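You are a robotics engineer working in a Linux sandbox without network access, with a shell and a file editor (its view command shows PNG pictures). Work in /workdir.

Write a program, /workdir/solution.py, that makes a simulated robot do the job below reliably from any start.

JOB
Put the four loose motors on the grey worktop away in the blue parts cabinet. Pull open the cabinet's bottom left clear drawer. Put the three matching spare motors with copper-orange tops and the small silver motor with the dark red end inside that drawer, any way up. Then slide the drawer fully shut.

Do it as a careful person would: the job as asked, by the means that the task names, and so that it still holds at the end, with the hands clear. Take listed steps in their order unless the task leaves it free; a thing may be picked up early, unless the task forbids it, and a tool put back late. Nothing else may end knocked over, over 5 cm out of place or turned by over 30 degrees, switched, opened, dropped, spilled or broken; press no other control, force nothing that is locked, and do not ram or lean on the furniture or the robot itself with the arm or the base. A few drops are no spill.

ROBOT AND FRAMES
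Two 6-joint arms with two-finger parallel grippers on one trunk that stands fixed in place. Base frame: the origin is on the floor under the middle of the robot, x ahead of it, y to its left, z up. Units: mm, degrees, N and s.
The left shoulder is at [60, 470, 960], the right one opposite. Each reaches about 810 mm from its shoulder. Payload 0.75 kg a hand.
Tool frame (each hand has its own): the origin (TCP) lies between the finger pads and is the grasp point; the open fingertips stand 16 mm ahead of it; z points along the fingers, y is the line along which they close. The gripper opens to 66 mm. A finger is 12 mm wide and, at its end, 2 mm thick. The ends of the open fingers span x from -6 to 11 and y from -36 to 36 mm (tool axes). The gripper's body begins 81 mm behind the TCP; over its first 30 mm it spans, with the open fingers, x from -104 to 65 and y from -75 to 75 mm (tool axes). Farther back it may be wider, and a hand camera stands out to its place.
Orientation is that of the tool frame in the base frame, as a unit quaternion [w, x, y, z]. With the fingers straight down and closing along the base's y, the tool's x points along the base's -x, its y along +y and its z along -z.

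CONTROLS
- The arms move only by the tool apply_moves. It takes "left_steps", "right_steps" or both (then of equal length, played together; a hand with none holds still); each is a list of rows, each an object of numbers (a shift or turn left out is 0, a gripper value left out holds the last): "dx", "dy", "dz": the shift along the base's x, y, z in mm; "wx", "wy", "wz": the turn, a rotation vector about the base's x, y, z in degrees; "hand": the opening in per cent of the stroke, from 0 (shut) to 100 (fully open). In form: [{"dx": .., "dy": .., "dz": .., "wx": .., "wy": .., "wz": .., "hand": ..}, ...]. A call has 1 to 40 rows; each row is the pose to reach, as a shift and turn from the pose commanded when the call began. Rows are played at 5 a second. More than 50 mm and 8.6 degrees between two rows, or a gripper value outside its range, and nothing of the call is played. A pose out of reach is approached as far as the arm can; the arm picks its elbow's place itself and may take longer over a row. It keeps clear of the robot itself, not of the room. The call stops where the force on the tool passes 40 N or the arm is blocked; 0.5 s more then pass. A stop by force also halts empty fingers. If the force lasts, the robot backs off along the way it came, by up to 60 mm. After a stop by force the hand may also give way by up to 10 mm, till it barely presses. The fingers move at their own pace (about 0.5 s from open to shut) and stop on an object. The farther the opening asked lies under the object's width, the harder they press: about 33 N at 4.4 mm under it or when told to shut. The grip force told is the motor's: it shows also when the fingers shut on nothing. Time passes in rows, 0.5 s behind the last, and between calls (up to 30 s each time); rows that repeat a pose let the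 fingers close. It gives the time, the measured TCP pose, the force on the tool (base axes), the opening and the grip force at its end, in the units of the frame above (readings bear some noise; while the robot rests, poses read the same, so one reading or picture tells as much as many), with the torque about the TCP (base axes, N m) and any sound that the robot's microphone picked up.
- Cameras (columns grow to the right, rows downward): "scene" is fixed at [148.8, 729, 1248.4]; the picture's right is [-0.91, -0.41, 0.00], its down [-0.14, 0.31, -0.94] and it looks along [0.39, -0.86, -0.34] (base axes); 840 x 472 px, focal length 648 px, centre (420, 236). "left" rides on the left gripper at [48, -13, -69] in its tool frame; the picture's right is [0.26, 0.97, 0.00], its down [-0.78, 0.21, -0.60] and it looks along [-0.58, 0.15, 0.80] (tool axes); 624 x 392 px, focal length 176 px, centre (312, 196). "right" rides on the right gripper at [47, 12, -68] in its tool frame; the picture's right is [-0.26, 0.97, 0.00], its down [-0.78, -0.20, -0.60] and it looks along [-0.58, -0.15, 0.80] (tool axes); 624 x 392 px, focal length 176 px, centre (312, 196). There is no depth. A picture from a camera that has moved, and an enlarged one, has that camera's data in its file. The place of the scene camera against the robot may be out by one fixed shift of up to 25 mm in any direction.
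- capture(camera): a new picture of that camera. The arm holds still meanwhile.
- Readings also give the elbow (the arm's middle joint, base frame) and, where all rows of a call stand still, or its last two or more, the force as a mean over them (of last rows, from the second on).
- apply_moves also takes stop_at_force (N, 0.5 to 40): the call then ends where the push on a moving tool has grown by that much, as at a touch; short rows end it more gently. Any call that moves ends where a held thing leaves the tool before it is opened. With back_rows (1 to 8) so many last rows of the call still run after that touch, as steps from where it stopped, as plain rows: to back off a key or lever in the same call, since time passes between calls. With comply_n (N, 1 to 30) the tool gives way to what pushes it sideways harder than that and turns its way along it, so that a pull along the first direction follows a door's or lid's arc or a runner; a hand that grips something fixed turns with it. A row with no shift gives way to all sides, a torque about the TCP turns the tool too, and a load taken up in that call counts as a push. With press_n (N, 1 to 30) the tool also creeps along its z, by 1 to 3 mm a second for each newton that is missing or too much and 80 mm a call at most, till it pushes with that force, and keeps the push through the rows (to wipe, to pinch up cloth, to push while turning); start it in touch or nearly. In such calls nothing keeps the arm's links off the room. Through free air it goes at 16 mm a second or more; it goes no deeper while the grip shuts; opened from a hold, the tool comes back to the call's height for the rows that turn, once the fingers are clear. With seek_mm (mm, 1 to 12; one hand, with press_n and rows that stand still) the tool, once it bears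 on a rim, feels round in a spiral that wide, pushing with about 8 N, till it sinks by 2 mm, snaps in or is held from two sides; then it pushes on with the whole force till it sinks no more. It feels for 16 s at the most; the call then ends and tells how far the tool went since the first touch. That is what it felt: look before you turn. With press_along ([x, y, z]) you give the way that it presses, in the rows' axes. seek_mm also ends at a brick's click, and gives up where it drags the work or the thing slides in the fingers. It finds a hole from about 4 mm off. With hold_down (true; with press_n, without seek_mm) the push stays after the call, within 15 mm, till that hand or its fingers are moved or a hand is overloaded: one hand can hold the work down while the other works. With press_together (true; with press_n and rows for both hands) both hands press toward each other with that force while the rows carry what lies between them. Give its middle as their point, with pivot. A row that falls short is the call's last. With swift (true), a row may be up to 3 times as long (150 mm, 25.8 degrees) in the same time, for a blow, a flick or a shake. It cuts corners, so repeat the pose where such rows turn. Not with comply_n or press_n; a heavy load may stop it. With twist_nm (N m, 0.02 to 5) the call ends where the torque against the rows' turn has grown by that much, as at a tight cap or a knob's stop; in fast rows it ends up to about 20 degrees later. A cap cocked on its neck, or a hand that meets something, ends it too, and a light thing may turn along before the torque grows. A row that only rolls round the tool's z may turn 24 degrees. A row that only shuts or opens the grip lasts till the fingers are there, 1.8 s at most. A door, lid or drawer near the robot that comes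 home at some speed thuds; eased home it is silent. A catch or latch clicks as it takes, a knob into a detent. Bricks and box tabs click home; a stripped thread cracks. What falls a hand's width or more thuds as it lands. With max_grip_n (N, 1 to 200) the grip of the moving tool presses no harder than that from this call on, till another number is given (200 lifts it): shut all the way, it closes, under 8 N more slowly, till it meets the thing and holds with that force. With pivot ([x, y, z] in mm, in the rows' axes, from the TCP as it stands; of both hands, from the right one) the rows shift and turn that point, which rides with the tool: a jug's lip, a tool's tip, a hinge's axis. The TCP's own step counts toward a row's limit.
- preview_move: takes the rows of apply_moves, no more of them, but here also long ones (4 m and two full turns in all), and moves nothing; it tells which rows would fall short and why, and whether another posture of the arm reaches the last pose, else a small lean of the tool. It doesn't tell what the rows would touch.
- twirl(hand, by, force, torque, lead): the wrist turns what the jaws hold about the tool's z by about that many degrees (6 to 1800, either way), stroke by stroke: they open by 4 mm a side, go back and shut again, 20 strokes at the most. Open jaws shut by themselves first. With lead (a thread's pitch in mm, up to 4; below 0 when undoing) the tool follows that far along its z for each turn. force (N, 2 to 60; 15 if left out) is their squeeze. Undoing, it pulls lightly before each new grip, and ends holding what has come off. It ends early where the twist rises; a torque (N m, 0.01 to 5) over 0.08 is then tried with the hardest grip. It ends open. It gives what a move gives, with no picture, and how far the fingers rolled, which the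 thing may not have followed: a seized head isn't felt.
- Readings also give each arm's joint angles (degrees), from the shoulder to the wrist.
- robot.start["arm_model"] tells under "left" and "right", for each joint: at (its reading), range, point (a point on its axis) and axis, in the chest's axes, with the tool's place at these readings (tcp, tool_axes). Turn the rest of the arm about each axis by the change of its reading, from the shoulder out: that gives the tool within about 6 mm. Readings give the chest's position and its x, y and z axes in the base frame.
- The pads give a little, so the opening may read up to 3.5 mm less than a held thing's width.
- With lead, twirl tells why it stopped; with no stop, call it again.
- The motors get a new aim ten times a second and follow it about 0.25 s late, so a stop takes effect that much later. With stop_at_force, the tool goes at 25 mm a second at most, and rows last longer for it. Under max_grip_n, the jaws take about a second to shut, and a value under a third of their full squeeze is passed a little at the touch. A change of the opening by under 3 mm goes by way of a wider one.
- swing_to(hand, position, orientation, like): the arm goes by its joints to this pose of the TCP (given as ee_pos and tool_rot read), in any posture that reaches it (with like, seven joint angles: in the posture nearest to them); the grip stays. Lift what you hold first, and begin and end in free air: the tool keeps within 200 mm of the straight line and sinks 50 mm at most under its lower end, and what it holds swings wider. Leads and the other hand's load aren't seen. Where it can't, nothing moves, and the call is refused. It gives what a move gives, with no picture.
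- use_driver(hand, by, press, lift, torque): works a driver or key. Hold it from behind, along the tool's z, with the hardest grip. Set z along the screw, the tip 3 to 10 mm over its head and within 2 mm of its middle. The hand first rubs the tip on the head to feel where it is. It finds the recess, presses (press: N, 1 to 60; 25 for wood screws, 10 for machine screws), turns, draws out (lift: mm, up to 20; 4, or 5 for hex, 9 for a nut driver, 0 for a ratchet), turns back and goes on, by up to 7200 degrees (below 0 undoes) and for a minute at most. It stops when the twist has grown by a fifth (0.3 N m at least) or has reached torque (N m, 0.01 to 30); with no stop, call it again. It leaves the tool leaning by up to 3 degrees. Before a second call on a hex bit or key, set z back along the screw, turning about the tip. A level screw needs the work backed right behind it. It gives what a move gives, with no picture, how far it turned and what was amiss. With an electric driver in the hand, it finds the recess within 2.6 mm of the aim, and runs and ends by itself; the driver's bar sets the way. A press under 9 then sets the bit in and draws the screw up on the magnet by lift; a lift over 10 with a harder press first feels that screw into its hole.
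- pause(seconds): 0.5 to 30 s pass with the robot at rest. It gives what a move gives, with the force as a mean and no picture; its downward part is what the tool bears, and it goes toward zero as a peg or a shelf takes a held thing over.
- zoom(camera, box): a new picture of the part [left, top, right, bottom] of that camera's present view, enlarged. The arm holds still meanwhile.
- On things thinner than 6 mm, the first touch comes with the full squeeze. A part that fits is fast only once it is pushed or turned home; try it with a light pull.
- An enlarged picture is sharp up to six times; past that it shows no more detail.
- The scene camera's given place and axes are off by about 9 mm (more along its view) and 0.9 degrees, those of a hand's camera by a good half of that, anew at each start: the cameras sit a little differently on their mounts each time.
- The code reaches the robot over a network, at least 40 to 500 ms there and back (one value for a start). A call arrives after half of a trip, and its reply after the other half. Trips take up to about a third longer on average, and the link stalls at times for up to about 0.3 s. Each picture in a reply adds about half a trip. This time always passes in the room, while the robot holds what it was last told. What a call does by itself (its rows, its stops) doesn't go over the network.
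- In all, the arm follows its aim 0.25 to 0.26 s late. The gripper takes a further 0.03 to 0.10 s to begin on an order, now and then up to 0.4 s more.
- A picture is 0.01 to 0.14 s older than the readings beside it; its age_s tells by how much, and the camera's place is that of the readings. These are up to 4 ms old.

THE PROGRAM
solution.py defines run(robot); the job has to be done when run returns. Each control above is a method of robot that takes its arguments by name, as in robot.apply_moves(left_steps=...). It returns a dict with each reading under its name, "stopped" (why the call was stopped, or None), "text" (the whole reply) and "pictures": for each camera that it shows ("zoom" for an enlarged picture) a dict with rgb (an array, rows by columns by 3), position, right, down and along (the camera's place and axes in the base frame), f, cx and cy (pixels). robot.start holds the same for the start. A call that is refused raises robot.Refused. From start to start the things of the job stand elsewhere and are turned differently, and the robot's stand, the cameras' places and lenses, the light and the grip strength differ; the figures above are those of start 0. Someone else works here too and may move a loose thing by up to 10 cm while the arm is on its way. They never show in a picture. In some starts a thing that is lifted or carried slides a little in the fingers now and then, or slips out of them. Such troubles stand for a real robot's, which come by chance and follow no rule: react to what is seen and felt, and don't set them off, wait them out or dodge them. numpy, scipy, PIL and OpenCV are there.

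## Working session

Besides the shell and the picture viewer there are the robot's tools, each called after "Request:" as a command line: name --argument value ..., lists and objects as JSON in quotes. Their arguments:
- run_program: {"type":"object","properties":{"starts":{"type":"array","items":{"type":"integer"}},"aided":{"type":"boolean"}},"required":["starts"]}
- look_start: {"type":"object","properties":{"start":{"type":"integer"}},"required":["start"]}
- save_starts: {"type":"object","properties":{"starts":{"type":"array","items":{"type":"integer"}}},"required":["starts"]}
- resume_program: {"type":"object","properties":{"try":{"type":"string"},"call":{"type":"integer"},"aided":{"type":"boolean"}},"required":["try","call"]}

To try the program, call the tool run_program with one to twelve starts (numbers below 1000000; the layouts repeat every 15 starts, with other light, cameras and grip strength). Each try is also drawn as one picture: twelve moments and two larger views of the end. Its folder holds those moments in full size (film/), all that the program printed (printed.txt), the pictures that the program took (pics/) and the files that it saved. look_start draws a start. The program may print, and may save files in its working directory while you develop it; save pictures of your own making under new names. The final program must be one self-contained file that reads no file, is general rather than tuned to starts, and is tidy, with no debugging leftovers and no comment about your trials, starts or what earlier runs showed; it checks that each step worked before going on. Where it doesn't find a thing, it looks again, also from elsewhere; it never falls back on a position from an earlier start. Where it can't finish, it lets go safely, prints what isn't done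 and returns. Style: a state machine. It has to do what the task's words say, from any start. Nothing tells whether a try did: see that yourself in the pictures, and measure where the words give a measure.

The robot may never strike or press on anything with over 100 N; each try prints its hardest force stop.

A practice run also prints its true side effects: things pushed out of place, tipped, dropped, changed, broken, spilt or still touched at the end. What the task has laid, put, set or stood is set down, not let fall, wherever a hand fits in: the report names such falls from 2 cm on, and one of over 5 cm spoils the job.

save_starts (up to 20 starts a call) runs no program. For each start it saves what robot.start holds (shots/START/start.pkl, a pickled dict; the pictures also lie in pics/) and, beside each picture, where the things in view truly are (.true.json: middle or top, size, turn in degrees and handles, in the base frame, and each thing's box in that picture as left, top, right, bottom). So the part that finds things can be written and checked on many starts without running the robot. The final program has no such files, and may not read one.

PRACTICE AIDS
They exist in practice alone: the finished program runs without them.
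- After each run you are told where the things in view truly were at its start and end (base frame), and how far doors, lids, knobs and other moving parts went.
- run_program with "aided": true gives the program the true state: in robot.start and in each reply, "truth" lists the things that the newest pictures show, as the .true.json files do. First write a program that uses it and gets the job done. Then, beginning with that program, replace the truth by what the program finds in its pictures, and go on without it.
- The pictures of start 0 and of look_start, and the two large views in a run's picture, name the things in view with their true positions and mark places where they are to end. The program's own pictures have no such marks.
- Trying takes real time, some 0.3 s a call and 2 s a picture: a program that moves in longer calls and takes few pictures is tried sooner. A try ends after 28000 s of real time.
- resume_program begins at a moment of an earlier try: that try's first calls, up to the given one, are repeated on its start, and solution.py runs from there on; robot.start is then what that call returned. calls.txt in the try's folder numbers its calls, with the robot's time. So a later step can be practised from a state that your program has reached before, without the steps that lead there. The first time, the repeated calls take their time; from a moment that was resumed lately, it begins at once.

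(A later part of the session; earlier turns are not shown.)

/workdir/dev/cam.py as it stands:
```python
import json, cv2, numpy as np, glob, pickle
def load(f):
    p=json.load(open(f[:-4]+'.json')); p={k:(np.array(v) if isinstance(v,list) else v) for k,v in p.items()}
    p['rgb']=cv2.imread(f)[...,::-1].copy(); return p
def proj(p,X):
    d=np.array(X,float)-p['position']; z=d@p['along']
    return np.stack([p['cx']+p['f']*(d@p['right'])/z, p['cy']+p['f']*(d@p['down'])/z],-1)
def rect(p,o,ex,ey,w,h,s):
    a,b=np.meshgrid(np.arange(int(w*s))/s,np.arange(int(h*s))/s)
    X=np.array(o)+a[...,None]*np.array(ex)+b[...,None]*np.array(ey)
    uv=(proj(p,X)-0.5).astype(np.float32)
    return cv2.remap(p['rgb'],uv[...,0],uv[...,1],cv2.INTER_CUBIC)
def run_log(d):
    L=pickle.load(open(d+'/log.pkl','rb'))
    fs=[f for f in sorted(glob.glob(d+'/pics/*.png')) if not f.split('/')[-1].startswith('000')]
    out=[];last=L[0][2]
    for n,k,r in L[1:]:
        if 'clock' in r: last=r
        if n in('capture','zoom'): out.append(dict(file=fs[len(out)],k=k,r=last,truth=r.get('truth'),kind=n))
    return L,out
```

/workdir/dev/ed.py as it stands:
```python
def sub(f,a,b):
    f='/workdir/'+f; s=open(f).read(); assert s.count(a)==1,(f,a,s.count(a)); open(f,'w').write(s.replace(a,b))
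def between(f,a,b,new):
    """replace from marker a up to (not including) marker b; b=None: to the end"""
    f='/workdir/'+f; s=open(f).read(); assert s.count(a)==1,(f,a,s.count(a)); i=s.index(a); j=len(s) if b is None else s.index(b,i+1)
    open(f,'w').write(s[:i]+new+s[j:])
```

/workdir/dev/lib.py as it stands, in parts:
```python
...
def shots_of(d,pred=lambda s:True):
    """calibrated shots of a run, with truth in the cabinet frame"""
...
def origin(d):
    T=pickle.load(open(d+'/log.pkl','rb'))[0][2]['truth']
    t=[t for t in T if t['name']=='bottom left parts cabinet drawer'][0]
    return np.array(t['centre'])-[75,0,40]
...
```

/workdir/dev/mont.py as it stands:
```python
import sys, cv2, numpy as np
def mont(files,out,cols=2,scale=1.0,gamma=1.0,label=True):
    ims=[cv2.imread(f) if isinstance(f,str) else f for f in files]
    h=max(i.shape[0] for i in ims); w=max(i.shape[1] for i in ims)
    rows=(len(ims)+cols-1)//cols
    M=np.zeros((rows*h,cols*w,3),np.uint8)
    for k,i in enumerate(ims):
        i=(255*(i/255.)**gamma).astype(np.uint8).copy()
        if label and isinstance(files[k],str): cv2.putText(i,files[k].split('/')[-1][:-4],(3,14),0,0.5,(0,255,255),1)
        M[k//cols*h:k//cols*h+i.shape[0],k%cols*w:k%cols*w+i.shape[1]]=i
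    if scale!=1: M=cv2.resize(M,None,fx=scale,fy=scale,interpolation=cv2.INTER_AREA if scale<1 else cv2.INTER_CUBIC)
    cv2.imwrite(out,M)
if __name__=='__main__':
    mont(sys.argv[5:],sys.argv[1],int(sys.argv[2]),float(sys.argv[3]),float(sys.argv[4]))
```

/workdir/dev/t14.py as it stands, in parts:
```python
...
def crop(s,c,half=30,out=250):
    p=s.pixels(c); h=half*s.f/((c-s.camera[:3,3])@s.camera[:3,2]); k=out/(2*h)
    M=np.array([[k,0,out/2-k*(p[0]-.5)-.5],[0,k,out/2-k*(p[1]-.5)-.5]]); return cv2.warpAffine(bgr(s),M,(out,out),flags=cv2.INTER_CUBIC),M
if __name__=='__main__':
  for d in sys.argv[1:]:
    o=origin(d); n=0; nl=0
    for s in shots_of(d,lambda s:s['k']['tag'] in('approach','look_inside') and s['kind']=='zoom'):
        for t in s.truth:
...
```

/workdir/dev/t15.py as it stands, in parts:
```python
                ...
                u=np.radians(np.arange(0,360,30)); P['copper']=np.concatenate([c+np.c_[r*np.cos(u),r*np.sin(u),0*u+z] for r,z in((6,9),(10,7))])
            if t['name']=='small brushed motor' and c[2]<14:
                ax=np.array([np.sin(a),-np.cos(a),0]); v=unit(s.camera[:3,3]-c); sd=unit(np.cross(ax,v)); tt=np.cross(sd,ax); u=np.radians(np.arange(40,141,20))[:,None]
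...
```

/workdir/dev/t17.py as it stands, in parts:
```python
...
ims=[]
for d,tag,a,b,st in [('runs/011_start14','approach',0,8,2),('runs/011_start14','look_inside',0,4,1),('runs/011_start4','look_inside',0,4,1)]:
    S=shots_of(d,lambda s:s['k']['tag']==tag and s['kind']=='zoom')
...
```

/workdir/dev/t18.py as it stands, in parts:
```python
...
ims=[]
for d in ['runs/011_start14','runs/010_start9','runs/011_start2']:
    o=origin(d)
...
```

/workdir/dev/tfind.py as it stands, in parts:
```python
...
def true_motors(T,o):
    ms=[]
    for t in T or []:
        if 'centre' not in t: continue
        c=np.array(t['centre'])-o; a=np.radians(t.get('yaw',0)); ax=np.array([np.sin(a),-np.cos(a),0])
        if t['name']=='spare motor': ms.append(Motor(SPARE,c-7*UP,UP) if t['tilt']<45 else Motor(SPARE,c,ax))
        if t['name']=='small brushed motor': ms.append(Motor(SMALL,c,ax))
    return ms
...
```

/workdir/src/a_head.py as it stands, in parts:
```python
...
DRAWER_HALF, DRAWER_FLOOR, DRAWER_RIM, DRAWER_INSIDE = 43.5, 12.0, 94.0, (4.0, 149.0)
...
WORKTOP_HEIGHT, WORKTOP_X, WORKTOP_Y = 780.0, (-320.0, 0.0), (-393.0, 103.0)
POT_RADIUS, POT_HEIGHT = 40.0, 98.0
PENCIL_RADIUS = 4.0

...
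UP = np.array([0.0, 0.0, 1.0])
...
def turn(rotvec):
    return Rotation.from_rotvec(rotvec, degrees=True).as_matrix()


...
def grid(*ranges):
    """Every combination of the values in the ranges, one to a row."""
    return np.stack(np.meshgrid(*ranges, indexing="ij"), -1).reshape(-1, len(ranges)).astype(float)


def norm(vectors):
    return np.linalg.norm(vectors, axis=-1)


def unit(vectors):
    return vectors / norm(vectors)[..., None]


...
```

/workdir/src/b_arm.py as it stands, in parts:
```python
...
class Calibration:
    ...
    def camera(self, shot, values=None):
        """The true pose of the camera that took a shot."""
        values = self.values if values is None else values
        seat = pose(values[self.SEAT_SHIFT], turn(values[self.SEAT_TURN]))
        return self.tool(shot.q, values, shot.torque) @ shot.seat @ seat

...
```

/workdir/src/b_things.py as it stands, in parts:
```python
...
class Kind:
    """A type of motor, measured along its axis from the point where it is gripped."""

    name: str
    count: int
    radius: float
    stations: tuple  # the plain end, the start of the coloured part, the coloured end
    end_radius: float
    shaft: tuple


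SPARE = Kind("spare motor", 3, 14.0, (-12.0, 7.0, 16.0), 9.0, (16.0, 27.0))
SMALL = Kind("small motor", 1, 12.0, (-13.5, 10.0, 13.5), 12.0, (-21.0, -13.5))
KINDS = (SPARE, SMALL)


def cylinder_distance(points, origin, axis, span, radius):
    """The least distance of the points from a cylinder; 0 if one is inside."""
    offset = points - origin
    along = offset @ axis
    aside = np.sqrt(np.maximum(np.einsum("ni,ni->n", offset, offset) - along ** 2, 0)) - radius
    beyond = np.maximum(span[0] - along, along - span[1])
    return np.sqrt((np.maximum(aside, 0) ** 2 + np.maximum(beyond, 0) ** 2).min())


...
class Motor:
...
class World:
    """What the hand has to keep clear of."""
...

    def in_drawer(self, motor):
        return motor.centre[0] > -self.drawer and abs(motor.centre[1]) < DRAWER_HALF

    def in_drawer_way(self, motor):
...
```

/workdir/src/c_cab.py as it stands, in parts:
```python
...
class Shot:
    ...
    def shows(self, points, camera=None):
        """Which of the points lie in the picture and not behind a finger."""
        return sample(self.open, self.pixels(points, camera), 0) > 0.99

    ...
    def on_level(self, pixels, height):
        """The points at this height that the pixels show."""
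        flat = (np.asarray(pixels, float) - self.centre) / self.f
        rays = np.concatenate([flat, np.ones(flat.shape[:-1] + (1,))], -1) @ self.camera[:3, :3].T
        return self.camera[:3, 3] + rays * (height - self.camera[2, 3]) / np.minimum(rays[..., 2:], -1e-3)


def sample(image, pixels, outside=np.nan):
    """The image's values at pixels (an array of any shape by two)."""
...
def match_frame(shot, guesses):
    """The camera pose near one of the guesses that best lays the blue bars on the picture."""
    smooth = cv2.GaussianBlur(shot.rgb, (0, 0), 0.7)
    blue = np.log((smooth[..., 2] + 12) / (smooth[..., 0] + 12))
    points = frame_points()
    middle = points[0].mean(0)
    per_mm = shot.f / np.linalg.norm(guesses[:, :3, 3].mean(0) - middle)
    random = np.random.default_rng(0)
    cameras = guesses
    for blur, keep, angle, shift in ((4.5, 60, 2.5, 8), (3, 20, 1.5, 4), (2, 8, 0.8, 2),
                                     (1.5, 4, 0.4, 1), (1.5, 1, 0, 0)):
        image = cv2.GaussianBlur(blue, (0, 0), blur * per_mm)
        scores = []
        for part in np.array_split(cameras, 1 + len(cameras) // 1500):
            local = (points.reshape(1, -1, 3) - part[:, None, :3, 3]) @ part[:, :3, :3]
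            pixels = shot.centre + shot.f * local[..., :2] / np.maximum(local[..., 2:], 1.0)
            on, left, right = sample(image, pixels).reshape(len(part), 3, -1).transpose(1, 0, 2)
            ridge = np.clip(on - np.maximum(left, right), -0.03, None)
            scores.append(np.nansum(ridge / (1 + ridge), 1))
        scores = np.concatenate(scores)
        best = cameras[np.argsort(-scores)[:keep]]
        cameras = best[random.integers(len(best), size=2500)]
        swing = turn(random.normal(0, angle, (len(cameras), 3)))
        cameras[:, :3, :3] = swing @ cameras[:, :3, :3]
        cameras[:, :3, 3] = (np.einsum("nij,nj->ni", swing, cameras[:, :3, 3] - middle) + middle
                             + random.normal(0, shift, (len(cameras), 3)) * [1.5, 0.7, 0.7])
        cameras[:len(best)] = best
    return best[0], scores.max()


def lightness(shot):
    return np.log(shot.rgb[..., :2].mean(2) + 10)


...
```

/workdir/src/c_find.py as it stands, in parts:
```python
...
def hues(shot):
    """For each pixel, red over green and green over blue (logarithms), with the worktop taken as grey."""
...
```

View /workdir/dev/m.png

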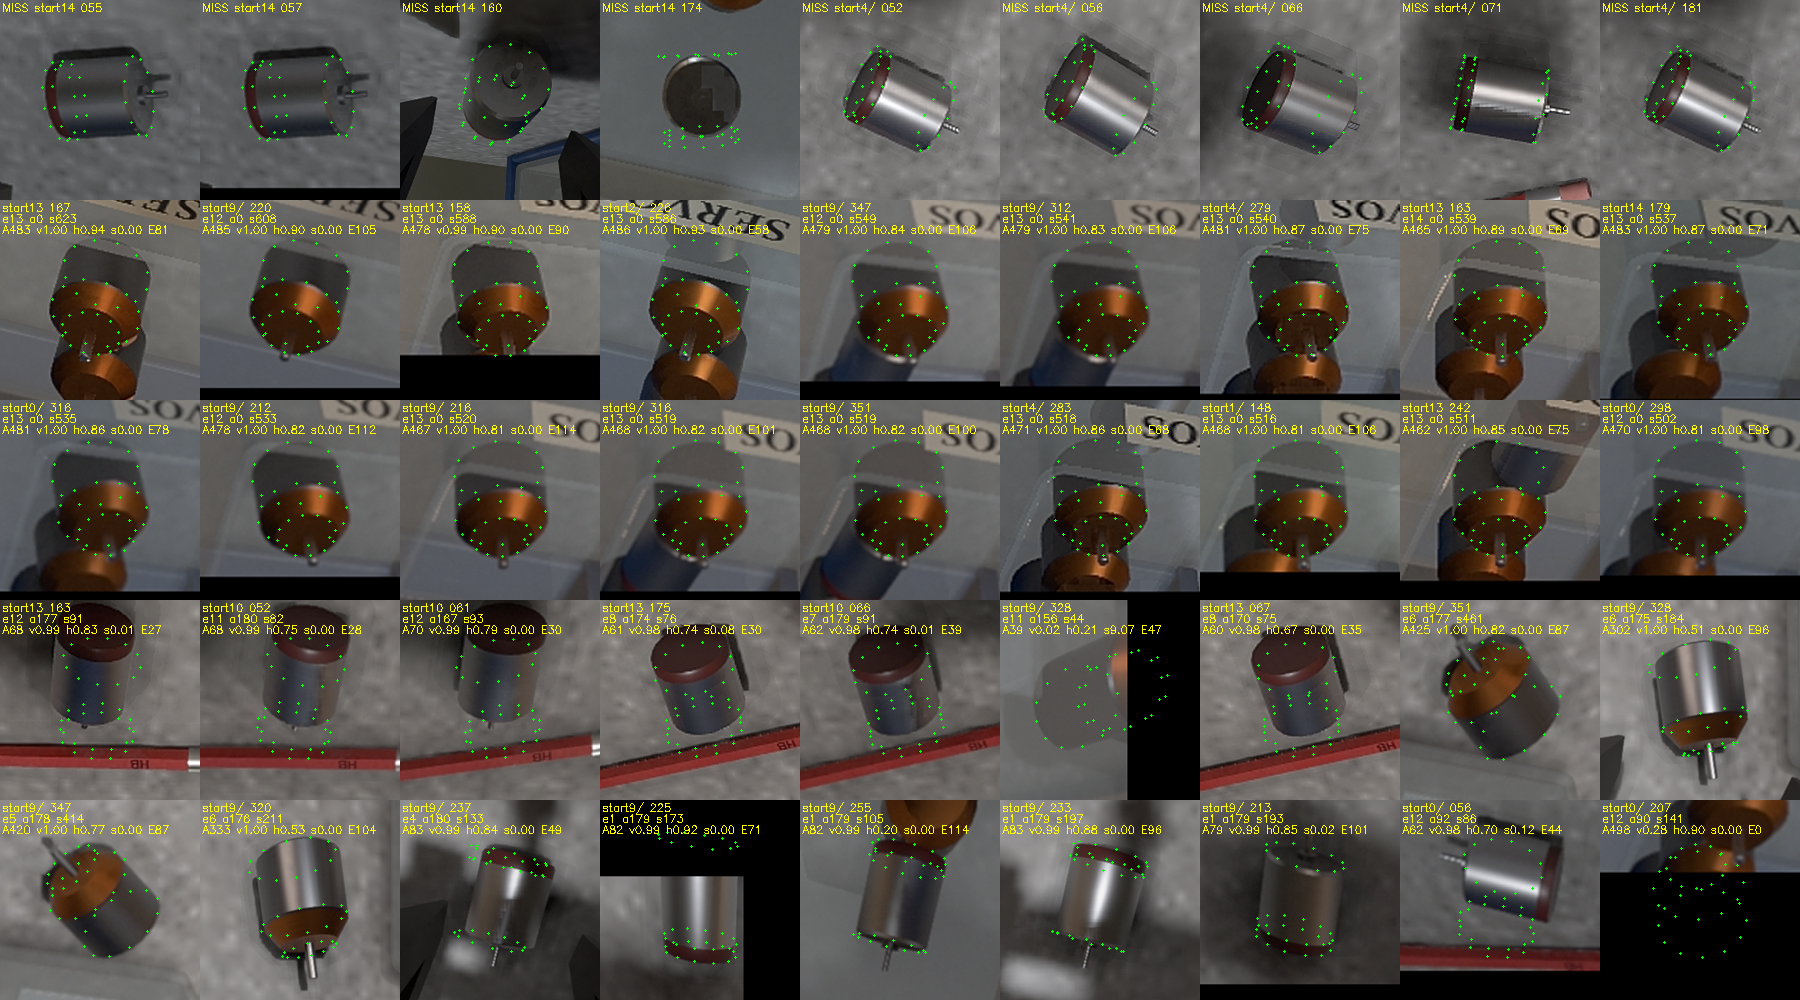

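```bash
cd /workdir; cat > dev/t19.py <<'EOF'
from lib import *
from t14 import crop
from tfind import true_motors
ims=[]
for d,ns in [('runs/010_start9',['328','255','237','213']),('runs/011_start14',['160','055']),('runs/009_start13',['163']),('runs/011_start4',['071']),('runs/010_start0',['056'])]:
    o=origin(d)
    for s in shots_of(d,lambda s:s['file'].split('/')[-1][:3] in ns):
        T=[t for t in true_motors(s.truth,o) if s.shows(t.centre[None])[0] and t.lying]
        if not T: continue
        c=T[-1].centre if s.file[-12:-9]!='328' else T[0].centre
        a,b=hues(s); im,M=crop(s,c,36,200)
        w=lambda v:cv2.applyColorMap(cv2.warpAffine(np.uint8(np.clip((v+0.2)/1.2,0,1)*255),M,(200,200)),cv2.COLORMAP_TURBO)
        ims.append(np.vstack([im,w(a),w(b)]))
bar=cv2.applyColorMap(np.tile(np.linspace(0,255,1800).astype(np.uint8),(30,1)),cv2.COLORMAP_TURBO)
for v in np.arange(-0.2,1,0.1): cv2.putText(bar,'%.1f'%v,(int((v+.2)/1.2*1800),20),0,0.5,(255,255,255))
im=np.hstack(ims); cv2.imwrite('dev/m.png',np.vstack([im,bar[:,:im.shape[1]]]))
EOF
python3 dev/t19.py
```

```text
(no output)
```

View /workdir/dev/m.png

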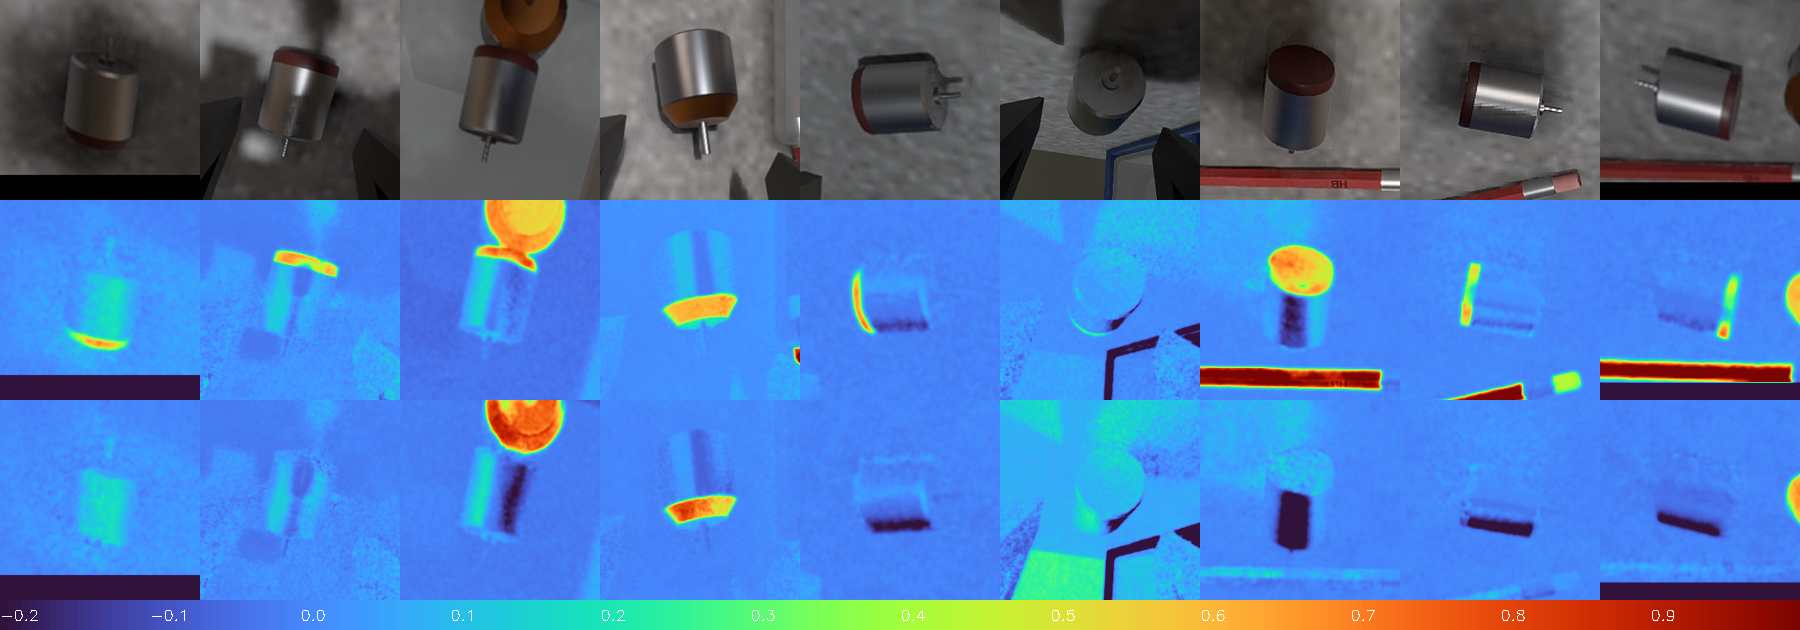

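```bash
cd /workdir; cat > src/c_find.py <<'EOF'
# ---------------------------------------------------------------- seeing the loose things

WORKTOP = grid(np.arange(WORKTOP_X[0] + 6, WORKTOP_X[1], 14), np.arange(WORKTOP_Y[0] + 6, WORKTOP_Y[1], 14), [12])


def ramp(values, low, high):
    return np.clip((values - low) / (high - low), 0, 1)


def circle(count, first=0.0):
    angles = np.radians(first + np.arange(count) * 360 / count)
    return np.c_[np.cos(angles), np.sin(angles), 0 * angles]


def hues(shot):
    """For each pixel, red over green and green over blue (logarithms), with the worktop taken as grey."""
    smooth = cv2.GaussianBlur(shot.rgb, (0, 0), 0.9)
    shown = WORKTOP[shot.shows(WORKTOP)]
    if len(shown) > 10:
        grey = np.median(sample(smooth, shot.pixels(shown)), 0) + 1
        smooth = smooth * (grey.mean() / grey)
    red, green, blue = np.log(smooth + 8).transpose(2, 0, 1)
    return red - green, green - blue


def edge_field(shot):
    """For each pixel, how surely an edge passes and which way, as a vector of twice its angle."""
    down, across = np.gradient(cv2.GaussianBlur(lightness(shot), (0, 0), 0.9))
    power = across ** 2 + down ** 2
    field = np.dstack([down ** 2 - across ** 2, -2 * across * down])
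    return field * (cv2.erode(shot.open, None) / (power + 8 * np.median(power[shot.open > 0]) + 1e-4))[..., None]


def edge_support(shot, field, starts, ends):
    """How well each short line runs along an edge of the picture, times its length in pixels."""
    a, b = shot.pixels(starts), shot.pixels(ends)
    x, y = np.moveaxis(b - a, -1, 0)
    along = sample(field, (a + b) / 2, 0)
    return (along[..., 0] * (x * x - y * y) + along[..., 1] * 2 * x * y) / (np.hypot(x, y) + 1e-6)


def erase(image, shot, points):
    """Clear what the picture shows within the outline of the points."""
    hull = [cv2.convexHull(np.int32(shot.pixels(points)))]
    cv2.fillPoly(image, hull, 0)
    cv2.polylines(image, hull, True, 0, 5)


def find_pot(shots):
    """The middle of the pen pot's foot, by its dark floor and its two rims; None if it is not seen."""
    places = grid(np.arange(*WORKTOP_X, 4), np.arange(*WORKTOP_Y, 4), [0])
    places = places[on_worktop(places, 25)][:, None]
    starts, ends = (np.r_[POT_RADIUS * circle(24, first), POT_RADIUS * circle(24, first) + POT_HEIGHT * UP]
                    for first in (0, 15))
    scores = 0
    for shot in shots:
        light = lightness(shot)
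        grey = np.median(sample(light, shot.pixels(WORKTOP[shot.shows(WORKTOP)])))
        dark = ramp(grey - light, 0.3, 0.7) * shot.open
        floor = sample(dark, shot.pixels(places + 0.7 * POT_RADIUS * circle(12)), 0).mean(1)
        field = cv2.GaussianBlur(edge_field(shot), (0, 0), 0.7)
        scores += floor * edge_support(shot, field, places + starts, places + ends).sum(1) / shot.scale(places[:, 0])
    find_pot.scores = scores; find_pot.places = places
    return places[np.argmax(scores), 0] if scores.max() > 60 else None


def find_pencil(shots):
    """The two ends of the pencil, from the line of its bright red paint; None if it is not seen."""
    points = []
    for shot in shots:
        red, yellow = hues(shot)
        pixels = np.argwhere((red > 0.8) & (yellow < 0.3) & (shot.open > 0))[::3, ::-1] + 0.5
        points.append(shot.on_level(pixels, PENCIL_RADIUS + 1))
    points = np.concatenate(points)
    points = points[on_worktop(points)]
    if len(points) < 20:
        return None
    pairs = points[np.random.default_rng(0).integers(len(points), size=(60, 2))]
    near = [norm(np.cross(points - a, unit(b - a + 1e-6))) < PENCIL_RADIUS + 2 for a, b in pairs]
    points = points[max(near, key=np.sum)]
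    middle = points.mean(0)
    way = np.linalg.svd(points - middle, full_matrices=False)[2][0]
    span = np.percentile((points - middle) @ way, (0.5, 99.5))
    return middle + np.outer(span + [-PENCIL_BARE, PENCIL_BARE], way) if np.ptp(span) > 35 else None


class Template:
    """The patches of a motor's skin and the pieces of its edges; z is its axis, and y faces the viewer."""

    def __init__(self, kind):
        plain, border, end = kind.stations
        corners = np.array([[0, plain], [kind.radius, plain], [kind.radius, border], [kind.end_radius, end], [0, end]])
        ring, patches, pieces, normals = circle(20), [], [], []
        for face, (a, b, step) in enumerate(zip(corners, corners[1:], (6, 5, 1.8, 3))):
            length = norm(b - a)
            normals.append(((b - a)[1] * ring - (b - a)[0] * UP) / length)
            count = int(np.ceil(length / step))
            for radius, along in a + (np.arange(count)[:, None] + 0.5) / count * (b - a):
                area = length / count * radius * 2 * np.pi / len(ring)
                patches.append(np.c_[radius * ring + along * UP, normals[-1], [[area, face > 1]] * len(ring)])
            if face:
                starts, ends = (a[0] * circle(len(ring), first) + a[1] * UP for first in (-9, 9))
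                pieces.append(np.c_[starts, ends, normals[-2], normals[-1]])
        for side in (-kind.radius, kind.radius):
            line = np.linspace([side, 0, plain], [side, 0, border], 7)
            pieces.append(np.c_[line[:-1], line[1:], np.tile([0, 1, 0], (6, 2))])
        patches = np.concatenate(patches)
        self.points, self.normals, self.areas, self.coloured = patches[:, :3], patches[:, 3:6], *patches.T[6:]
        self.starts, self.ends, *self.sides = np.split(np.concatenate(pieces), 4, 1)

    def score(self, shot, tint, field, centres, axes):
        """How well each pose lays the coloured part on the tint and the edges on the picture's edges."""
        views = unit(shot.camera[:3, 3] - centres)
        sides = unit(np.cross(views, axes) + 1e-6)
        frames = np.stack([sides, np.cross(axes, sides), axes], 1)
        views = np.einsum("nij,nj->ni", frames, views)
        facing = np.maximum(views @ self.normals.T, 0)
        pixels = shot.pixels(centres[:, None] + self.points @ frames)
        tinted = sample(tint, pixels, 0)
        missed = (sample(shot.open, pixels, 0) - tinted) * ramp(facing, 0.2, 0.6)
        colour = facing * np.where(self.coloured, 1.2 * tinted - 0.8 * missed, -tinted) @ self.areas
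        support = edge_support(shot, field, *(centres[:, None] + ends @ frames for ends in (self.starts, self.ends)))
        visible = np.maximum(views @ self.sides[0].T, views @ self.sides[1].T) > -0.01
        return colour + 1.2 * (support * visible).sum(1) / shot.scale(centres)


TEMPLATES = {kind: Template(kind) for kind in KINDS}


def poses_at(shot, kind, pixel, floor):
    """Centres and axes of a resting motor, lying or standing, whose coloured part shows at pixel."""
    standing = (UP, -kind.stations[0]) if kind is SPARE else (-UP, kind.stations[2])
    axes, heights = map(np.array, zip(*[(axis, kind.radius) for axis in circle(20)], standing, standing))
    offsets = np.mean(kind.stations[1:]) * axes + 6 * UP * (axes[:, 2:] == 0)
    centres = np.array([shot.on_level(pixel, floor + height) for height in heights + offsets[:, 2]]) - offsets
    return centres, axes


def fit_motor(shot, kind, tint, field, centres, axes):
    """The motor that fits the picture best, searched from these poses in ever smaller steps."""
    random, scale = np.random.default_rng(0), shot.scale(centres[0])
    for blur, shift, swing, keep in ((1.6, 4, 6, 22), (1.2, 2, 6, 10), (0.8, 1.2, 5, 5), (0.6, 0.8, 3, 2),
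                                     (0.4, 0.5, 2, 1), (0.4, 0.25, 1, 1)):
        count = min(440 // len(centres), 120)
        steps = random.normal(size=(len(centres), count, 3)) * (np.arange(count) > 0)[:, None]
        centres = (centres[:, None] + steps * [shift, shift, 0]).reshape(-1, 3)
        axes = (turn(steps.reshape(-1, 3) * [0, 0, swing]) @ np.repeat(axes, count, 0)[..., None])[..., 0]
        scores = TEMPLATES[kind].score(shot, cv2.GaussianBlur(tint, (0, 0), blur * scale / 2),
                                       cv2.GaussianBlur(field, (0, 0), blur * scale) * max(blur * scale, 1),
                                       centres, axes)
        best = scores.reshape(-1, count).argmax(1) + np.arange(0, len(scores), count)
        best = best[np.argsort(-scores[best])[:keep]]
        centres, axes = centres[best], axes[best]
    return Motor(kind, centres[0], axes[0], float(scores.max()))


def find_motors(shot, world, inside=False, expected=None):
    """The motors on the worktop, or those inside the drawer; an expected one is also tried where it was."""
    floor = DRAWER_FLOOR if inside else 0.0

    def belongs(points):
        return world.in_drawer(points) if inside else on_worktop(points) & ~world.in_drawer(points)

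    red, yellow = hues(shot)
    field, random = edge_field(shot), np.random.default_rng(0)
    paint = cv2.dilate(np.float32((red > 0.88) & (yellow < 0.3)), np.ones((9, 9)))
    tints = {SPARE: ramp(red + yellow, 0.5, 0.8) * ramp(yellow - 0.25 * red, 0, 0.12) * shot.open,
             SMALL: ramp(red - np.maximum(yellow, 0), 0.08, 0.22) * ramp(yellow, 0.3, 0.18) * shot.open * (1 - paint)}
    if world.pencil is not None:
        line = np.linspace(*world.pencil, 20)
        erase(tints[SMALL], shot, line[shot.shows(line) | (np.arange(20) == 0)][:, None] + grid((-5, 5), (-5, 5), (-3, 3)))
    places = np.stack(np.meshgrid(np.arange(WORKTOP_X[0] - 15, 40, 1.5),
                                  np.arange(WORKTOP_Y[0] - 15, WORKTOP_Y[1] + 15, 1.5), floor + 22), -1)[:, :, 0]
    pixels, motors = shot.pixels(places), []
    for kind, tint in tints.items():
        untried = belongs(places) if inside else ~world.in_drawer(places)
        for attempt in range(kind.count + 4):
            if attempt == 0 and expected is not None and expected.kind is kind:
                poses = np.tile(expected.centre, (4, 1)), np.tile(expected.axis, (4, 1))
            else:
                density = cv2.GaussianBlur(sample(tint, pixels, 0), (0, 0), kind.spot / 1.5) * untried
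                peak = np.unravel_index(np.argmax(density), density.shape)
                if density[peak] < kind.least_density:
                    break
                untried &= norm(places - places[peak]) > 16
                poses = poses_at(shot, kind, pixels[peak], floor)
            motor = fit_motor(shot, kind, tint, field, *poses)
            motor.ok = False; ALL.append(motor); motor.seed = len(poses[0])
            if motor.score > kind.least_score:
                erase(tint, shot, motor.points()[:36])
                if (belongs(motor.centre) and shot.shows(motor.points()).mean() > 0.7
                        and all(norm(motor.centre - other.centre) > 18 for other in motors)):
                    motors.append(motor); motor.ok = True
    return motors
ALL=[]
EOF
python3 - <<'EOF'
import sys; sys.path.insert(0,'dev')
from ed import sub
sub('src/a_head.py','PENCIL_RADIUS = 4.0','PENCIL_RADIUS, PENCIL_BARE = 4.0, 27.0  # the bare length is what lies beyond the paint at either end')
sub('src/b_things.py','''    shaft: tuple

''','''    shaft: tuple
    spot: float  # the breadth over which its colour is gathered in a picture,
    least_density: float  # how much of that has to be coloured,
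    least_score: float  # and how well its shape has to fit

''')
sub('src/b_things.py','(16.0, 27.0))','(16.0, 27.0), 7.5, 0.25, 220.0)')
sub('src/b_things.py','(-21.0, -13.5))','(-21.0, -13.5), 3.0, 0.06, 100.0)')
sub('src/b_things.py','''    def in_drawer(self, motor):
        return motor.centre[0] > -self.drawer and abs(motor.centre[1]) < DRAWER_HALF
''','''    def in_drawer(self, points):
        return (points[..., 0] > -self.drawer) & (np.abs(points[..., 1]) < DRAWER_HALF)
''')
sub('src/b_things.py','''def cylinder_distance(''','''def on_worktop(points, margin=0.0):
    low, high = np.transpose([WORKTOP_X, WORKTOP_Y])
    return ((low + margin < points[..., :2]) & (points[..., :2] < high - margin)).all(-1)


def cylinder_distance(''')
sub('src/c_find.py','''        erase(tints[SMALL], shot, line[shot.shows(line) | (np.arange(20) == 0)][:, None] + grid((-5, 5), (-5, 5), (-3, 3)))
''','''        for piece in np.stack([line[:-1], line[1:]], 1)[shot.shows(line[:-1]) | shot.shows(line[1:])]:
            erase(tints[SMALL], shot, (piece[:, None] + grid((-4, 4), (-4, 4), (-4, 3))).reshape(-1, 3))
''')
sub('src/c_find.py','field, random = edge_field(shot), np.random.default_rng(0)','field = edge_field(shot)')
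EOF
cat > dev/tfind.py <<'EOF'
from lib import *
from t14 import crop
import time
def true_motors(T,o):
    ms=[]
    for t in T or []:
        if 'centre' not in t: continue
        c=np.array(t['centre'])-o; a=np.radians(t.get('yaw',0)); ax=np.array([np.sin(a),-np.cos(a),0])
        if t['name']=='spare motor': ms.append(Motor(SPARE,c-7*UP,UP) if t['tilt']<45 else Motor(SPARE,c,ax))
        if t['name']=='small brushed motor': ms.append(Motor(SMALL,c,ax))
    return ms
def paint(s,m,txt,c=None):
    im,M=crop(s,m.centre if c is None else c,32,200)
    for ring in m.points().reshape(5,12,3)[:3]:
        p=(s.pixels(ring)-.5)@M[:,:2].T+M[:,2]
        for q in p: cv2.circle(im,tuple(np.int32(q)),1,(0,255,0),-1)
    for i,t in enumerate(txt.split('\n')): cv2.putText(im,t,(2,11+11*i),0,0.36,(0,255,255))
    return im
if __name__=='__main__':
  R=[]
  for d in sys.argv[1:]:
    o=origin(d); t0=time.time(); A=shots_of(d,lambda s:s['k']['tag'] in('approach','look_inside','survey')); S=[s for s in A if s.kind=='zoom']
    W=World(); W.pencil=find_pencil([s for s in S if s.tag=='survey'][:4]); W.pot=find_pot([s for s in A if s.tag=='survey' and s.kind=='capture'][:2])
    sc=find_pot.scores; far=norm(find_pot.places[:,0]-[-220,-325,0])>30
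    t=[t for t in A[0].truth+A[3].truth if t['name']=='pencil'][0]; a=np.radians(t['yaw'])
    print(d,'pot',W.pot,sc.max().round(),sc[far].max().round(),'pencil',None if W.pencil is None else W.pencil[:,:2].ravel(),(np.array(t['centre'])-o+86*np.array([[-1],[1]])*[np.cos(a),np.sin(a),0])[:,:2].ravel())
    for s in S[:70]:
        inside=s.tag=='look_inside'
        dr=[t for t in s.truth or [] if t['name']=='bottom left parts cabinet drawer']
        if dr: W.drawer=o[0]+75-dr[0]['centre'][0]
        if inside: W.drawer=125
        T=true_motors(s.truth,o); ex=None
        if s.tag=='approach' and T:
            ex=min(T,key=lambda t:norm(s.pixels(t.centre)-[312,196])); ex=replace(ex,centre=ex.centre+[2,-2,0])
        ALL.clear(); ms=find_motors(s,W,inside,ex)
        for m in ALL:
            t=min((t for t in T if t.kind is m.kind),key=lambda t:norm(t.centre-m.centre),default=None)
            e=(m.centre-t.centre) if t else np.full(3,99.); ang=np.degrees(np.arccos(np.clip(m.axis@t.axis,-1,1))) if t else 0
            R.append(dict(file=s.file,tag=s.tag,kind=m.kind.name[:2],e=e,err=norm(e[:2]),ang=min(ang,180-ang),ok=m.ok,score=m.score,c=m.centre,lying=m.lying,vis=s.shows(m.points()).mean(),ind=bool(W.in_drawer(m.centre))!=inside,
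                im=paint(s,m,'%s %s %d\ne%.0f a%.0f s%.0f %s'%(s.file[9:16],s.file.split('/')[-1][:3],m.seed,norm(e[:2]),ang,m.score,m.ok))))
        for t in T:
            if t.centre[2]<(35 if inside else 17) and bool(W.in_drawer(t.centre))==inside and s.shows(t.points()).mean()>0.9 and not any(m.kind is t.kind and norm(m.centre-t.centre)<12 for m in ms):
                R.append(dict(file=s.file,tag=s.tag,kind=t.kind.name[:2],miss=True,im=paint(s,t,'MISS %s %s'%(s.file[9:16],s.file.split('/')[-1][:3]))))
  pickle.dump(R,open('/tmp/R%s.pkl'%sys.argv[1].split('start')[-1],'wb'))
EOF
cat > dev/tf2.py <<'EOF'
import pickle,glob,sys,numpy as np
sys.path.insert(0,'/workdir/dev'); from mont import mont
np.set_printoptions(precision=1,suppress=True,linewidth=200)
R=sum((pickle.load(open(f,'rb')) for f in glob.glob('/tmp/R*.pkl')),[])
M=[r for r in R if r.get('miss')]; D=[r for r in R if not r.get('miss')]
G=[r for r in D if r['ok'] and r['err']<9]; F=[r for r in D if r['ok'] and r['err']>=9]; N=[r for r in D if not r['ok'] and r['vis']>0.7 and not r['ind']]
for k in('sp','sm'):
    for tag in('survey','approach','look_inside'):
        f=lambda X:[r for r in X if r['kind']==k and r['tag']==tag]
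        P=lambda X,key,p=[0,5,50,95,100]:np.percentile([r[key] for r in f(X)],p) if f(X) else ''
        print(k,tag,len(f(G)),'false',len(f(F)),'miss',len(f(M)),'err',P(G,'err',[50,95,100]),'ang',P(G,'ang',[95,100]),'score',P(G,'score',[0,5,50]),'rejected',len(f(N)),P(N,'score',[50,95,100]))
top=lambda X,key,n:sorted(X,key=lambda r:-r[key])[:n]
sel=eval(sys.argv[1]) if len(sys.argv)>1 else []
if sel: mont([r['im'] for r in sel[:45]],'/workdir/dev/m.png',9,1,1); print(len(sel))
EOF
export OMP_NUM_THREADS=1 OPENBLAS_NUM_THREADS=1; rm -f /tmp/R*.pkl
(python3 dev/tfind.py runs/011_start14 runs/011_start4 runs/011_start2 runs/009_start13 &  python3 dev/tfind.py runs/010_start9 runs/010_start10 runs/010_start0 runs/010_start1; wait)
python3 dev/tf2.py "M[:9]+top(F,'score',9)+top(G,'err',9)+top([r for r in N if r['kind']=='sm'],'score',5)+top([r for r in N if r['kind']=='sp'],'score',4)+top([r for r in G if r['kind']=='sm'],'score',999)[-9:]"
```

```text
runs/011_start14 pot [-220. -325.    0.] 867.0 140.0 pencil [-163.3 -129.3 -125.7 -311.8] [-161.9 -131.9 -126.1 -300.1]
runs/011_start4 pot [-220. -325.    0.] 753.0 119.0 pencil [-109.3  -51.8  -71.2 -234.7] [-107.9  -53.9  -72.1 -222.1]
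runs/011_start2 pot [-220. -325.    0.] 519.0 120.0 pencil [-109.2   16.7  -70.  -166.7] [-107.9   15.1  -72.1 -153.1]
runs/009_start13 pot [-220. -325.    0.] 912.0 153.0 pencil [-109.3  -77.   -70.7 -259.6] [-107.9  -77.9  -72.1 -246.1]
runs/010_start9 pot [-220. -325.    0.] 839.0 129.0 pencil [-109.6  -20.5  -71.4 -202.2] [-107.9  -21.9  -72.1 -190.1]
runs/010_start10 pot [-220. -325.    0.] 932.0 117.0 pencil [-109.6  -48.1  -70.7 -230.7] [-107.9  -48.9  -72.1 -217.1]
runs/010_start0 pot [-220. -325.    0.] 856.0 152.0 pencil [ -48.  -130.2   -9.7 -306.1] [ -45.9 -130.9  -10.1 -299.1]
runs/010_start1 pot [-220. -321.    0.] 445.0 84.0 pencil [-161.  -129.8 -121.5 -312.7] [-159.9 -130.9 -124.1 -299.1]
sp survey 69 false 0 miss 2 err [0.9 1.6 5.4] ang [0.  0.7] score [356.1 441.7 622.6] rejected 28 [ 33.7 135.7 197.3]
sp approach 83 false 1 miss 1 err [1.1 1.7 6.4] ang [0.  4.4] score [242.2 722.7 794.6] rejected 3 [214.1 216.9 217.2]
sp look_inside 72 false 0 miss 0 err [0.9 1.6 1.9] ang [0. 0.] score [611.  668.8 725.7] rejected 0 
sm survey 52 false 1 miss 0 err [0.9 1.8 2.6] ang [5.1 5.5] score [147.2 166.5 273.1] rejected 53 [36.1 76.9 82.8]
sm approach 19 false 1 miss 1 err [1.1 3.9 4.7] ang [1.7 2.9] score [128.6 135.7 190.5] rejected 26 [ 71.1 113.5 115.3]
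sm look_inside 9 false 3 miss 1 err [1.  1.3 1.3] ang [1.9 2.2] score [110.3 138.2 189. ] rejected 129 [ 82.4 130.9 147.5]
38
```

View /workdir/dev/m.png

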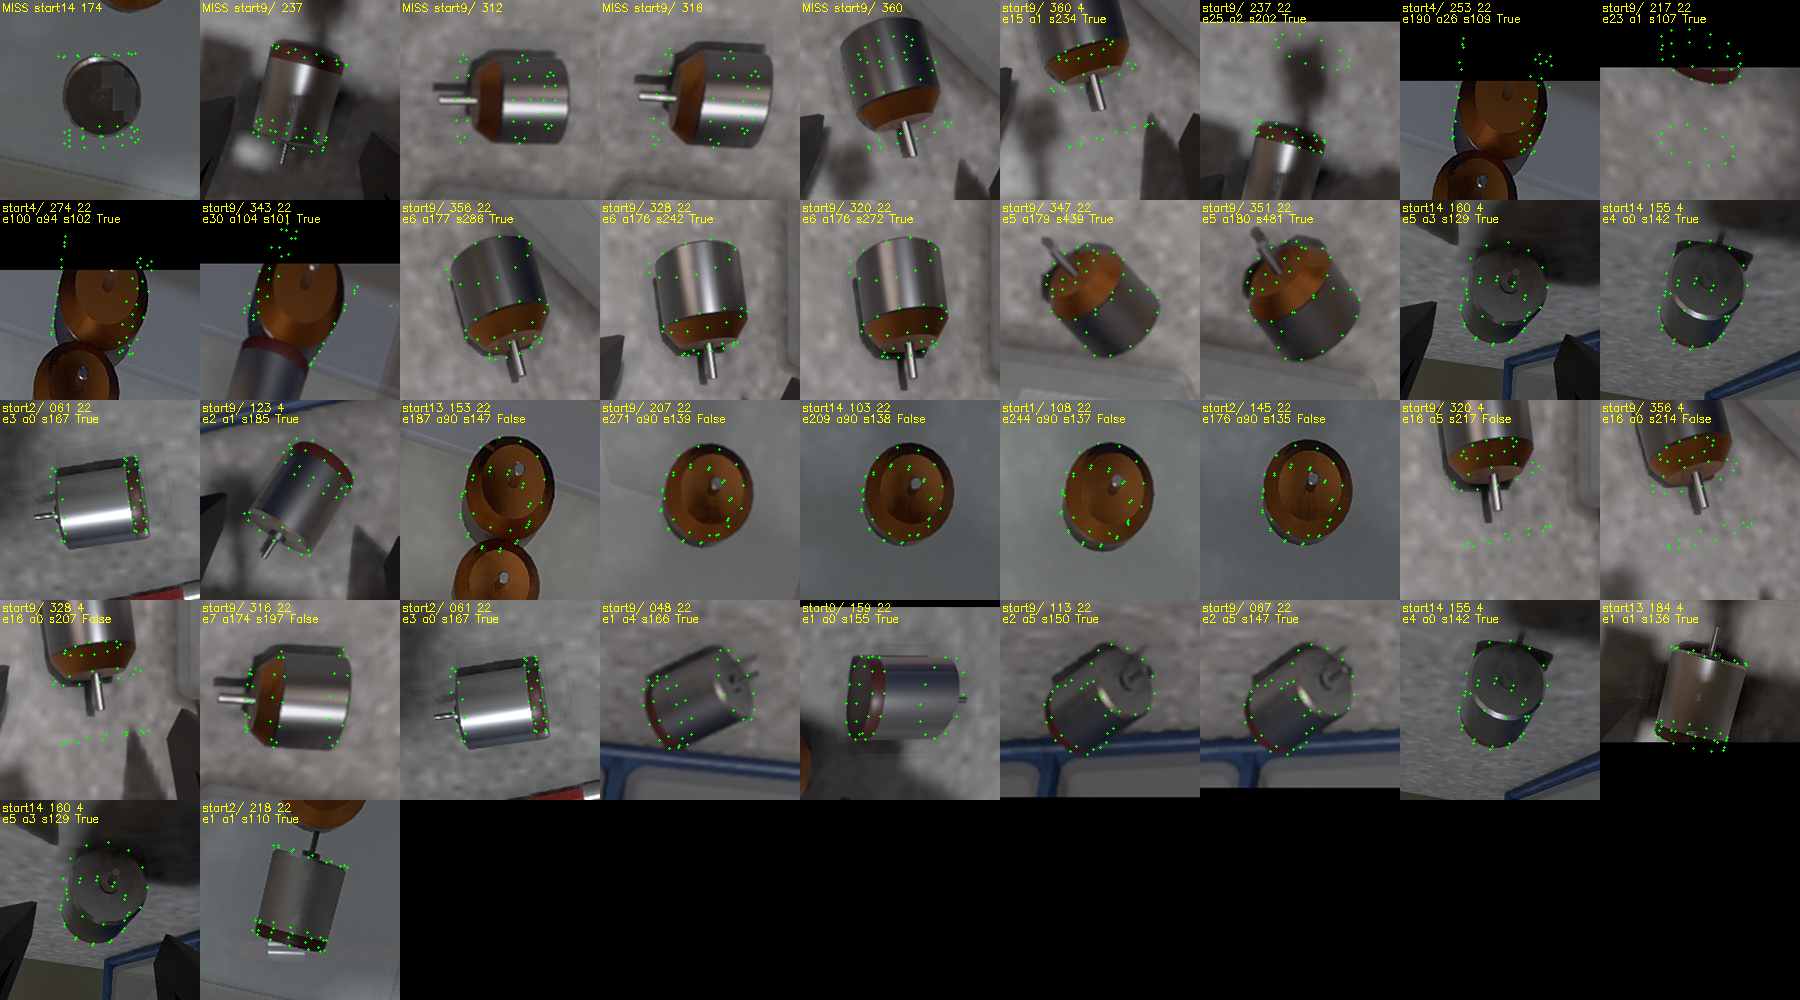

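```bash
cd /workdir; cat > dev/t20.py <<'EOF'
from lib import *
from tfind import true_motors
D=[]
for d,ns in [('runs/010_start9',['328','320','316','312','347','351','356','360','048','052']),('runs/011_start14',['055','057'])]:
    o=origin(d)
    for s in shots_of(d,lambda s:s['file'].split('/')[-1][:3] in ns):
        ALL.clear(); find_motors(s,World(drawer=125 if s.file[-12]=='3' else 0))
        red,yellow=hues(s); tint=ramp(red + yellow, 0.5, 0.8) * ramp(yellow - 0.25 * red, 0, 0.12) * shot_open if 0 else ramp(red + yellow, 0.5, 0.8) * ramp(yellow - 0.25 * red, 0, 0.12)*s.open
        for m in ALL:
            if m.kind is SPARE and m.score>190 and m.centre[1]<-50 or m.kind is SPARE and m.score>400 and s.file[-12]!='3': D.append((s,tint,edge_field(s),m))
print(len(D),sum(m.lying for *_,m in D))
for st,er in [((-12,7,16),9),((-12,8,16),9),((-12,9,16),9),((-12,10,16),9),((-12,9,15),9),((-12,8,15),9),((-12,9,16),10),((-12,9,15),10),((-12,8,14),10),((-12,10,17),10)]:
    k=replace(SPARE,stations=st,end_radius=er); TEMPLATES[k]=Template(k)
    sc=[(m.lying,fit_motor(s,k,t,f,np.tile(m.centre,(4,1)),np.tile(m.axis,(4,1))).score) for s,t,f,m in D]
    print(st,er,np.mean([x for l,x in sc if l]).round(),np.mean([x for l,x in sc if not l]).round())
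EOF
OMP_NUM_THREADS=1 python3 dev/t20.py
```

```text
6 0
(-12, 7, 16) 9 nan 558.0
(-12, 8, 16) 9 nan 569.0
(-12, 9, 16) 9 nan 578.0
(-12, 10, 16) 9 nan 574.0
(-12, 9, 15) 9 nan 581.0
(-12, 8, 15) 9 nan 583.0
(-12, 9, 16) 10 nan 561.0
(-12, 9, 15) 10 nan 571.0
(-12, 8, 14) 10 nan 577.0
(-12, 10, 17) 10 nan 552.0
numpy/_core/fromnumeric.py:3860: RuntimeWarning: Mean of empty slice.
  return _methods._mean(a, axis=axis, dtype=dtype,
numpy/_core/_methods.py:144: RuntimeWarning: invalid value encountered in scalar divide
  ret = ret.dtype.type(ret / rcount)
```

```bash
cd /workdir; sed -i "s/s\['file'\].split('\/')\[-1\]\[:3\] in ns):/s['file'].split('\/')[-1][:3] in ns):/; s/if m.kind is SPARE and m.score>190 and m.centre\[1\]<-50 or m.kind is SPARE and m.score>400 and s.file\[-12\]!='3'/if m.kind is SPARE and m.score>190 and (m.lying or m.ok)/" dev/t20.py; OMP_NUM_THREADS=1 python3 dev/t20.py; ls runs/010_start9/pics | sed -n 300,304p
```

```text
13 7
(-12, 7, 16) 9 306.0 574.0
(-12, 8, 16) 9 335.0 586.0
(-12, 9, 16) 9 345.0 597.0
(-12, 10, 16) 9 351.0 595.0
(-12, 9, 15) 9 365.0 603.0
(-12, 8, 15) 9 365.0 603.0
(-12, 9, 16) 10 343.0 575.0
(-12, 9, 15) 10 361.0 589.0
(-12, 8, 14) 10 375.0 595.0
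(-12, 10, 17) 10 333.0 565.0
351_zoom.png
352_zoom.json
352_zoom.png
355_left.json
355_left.png
```

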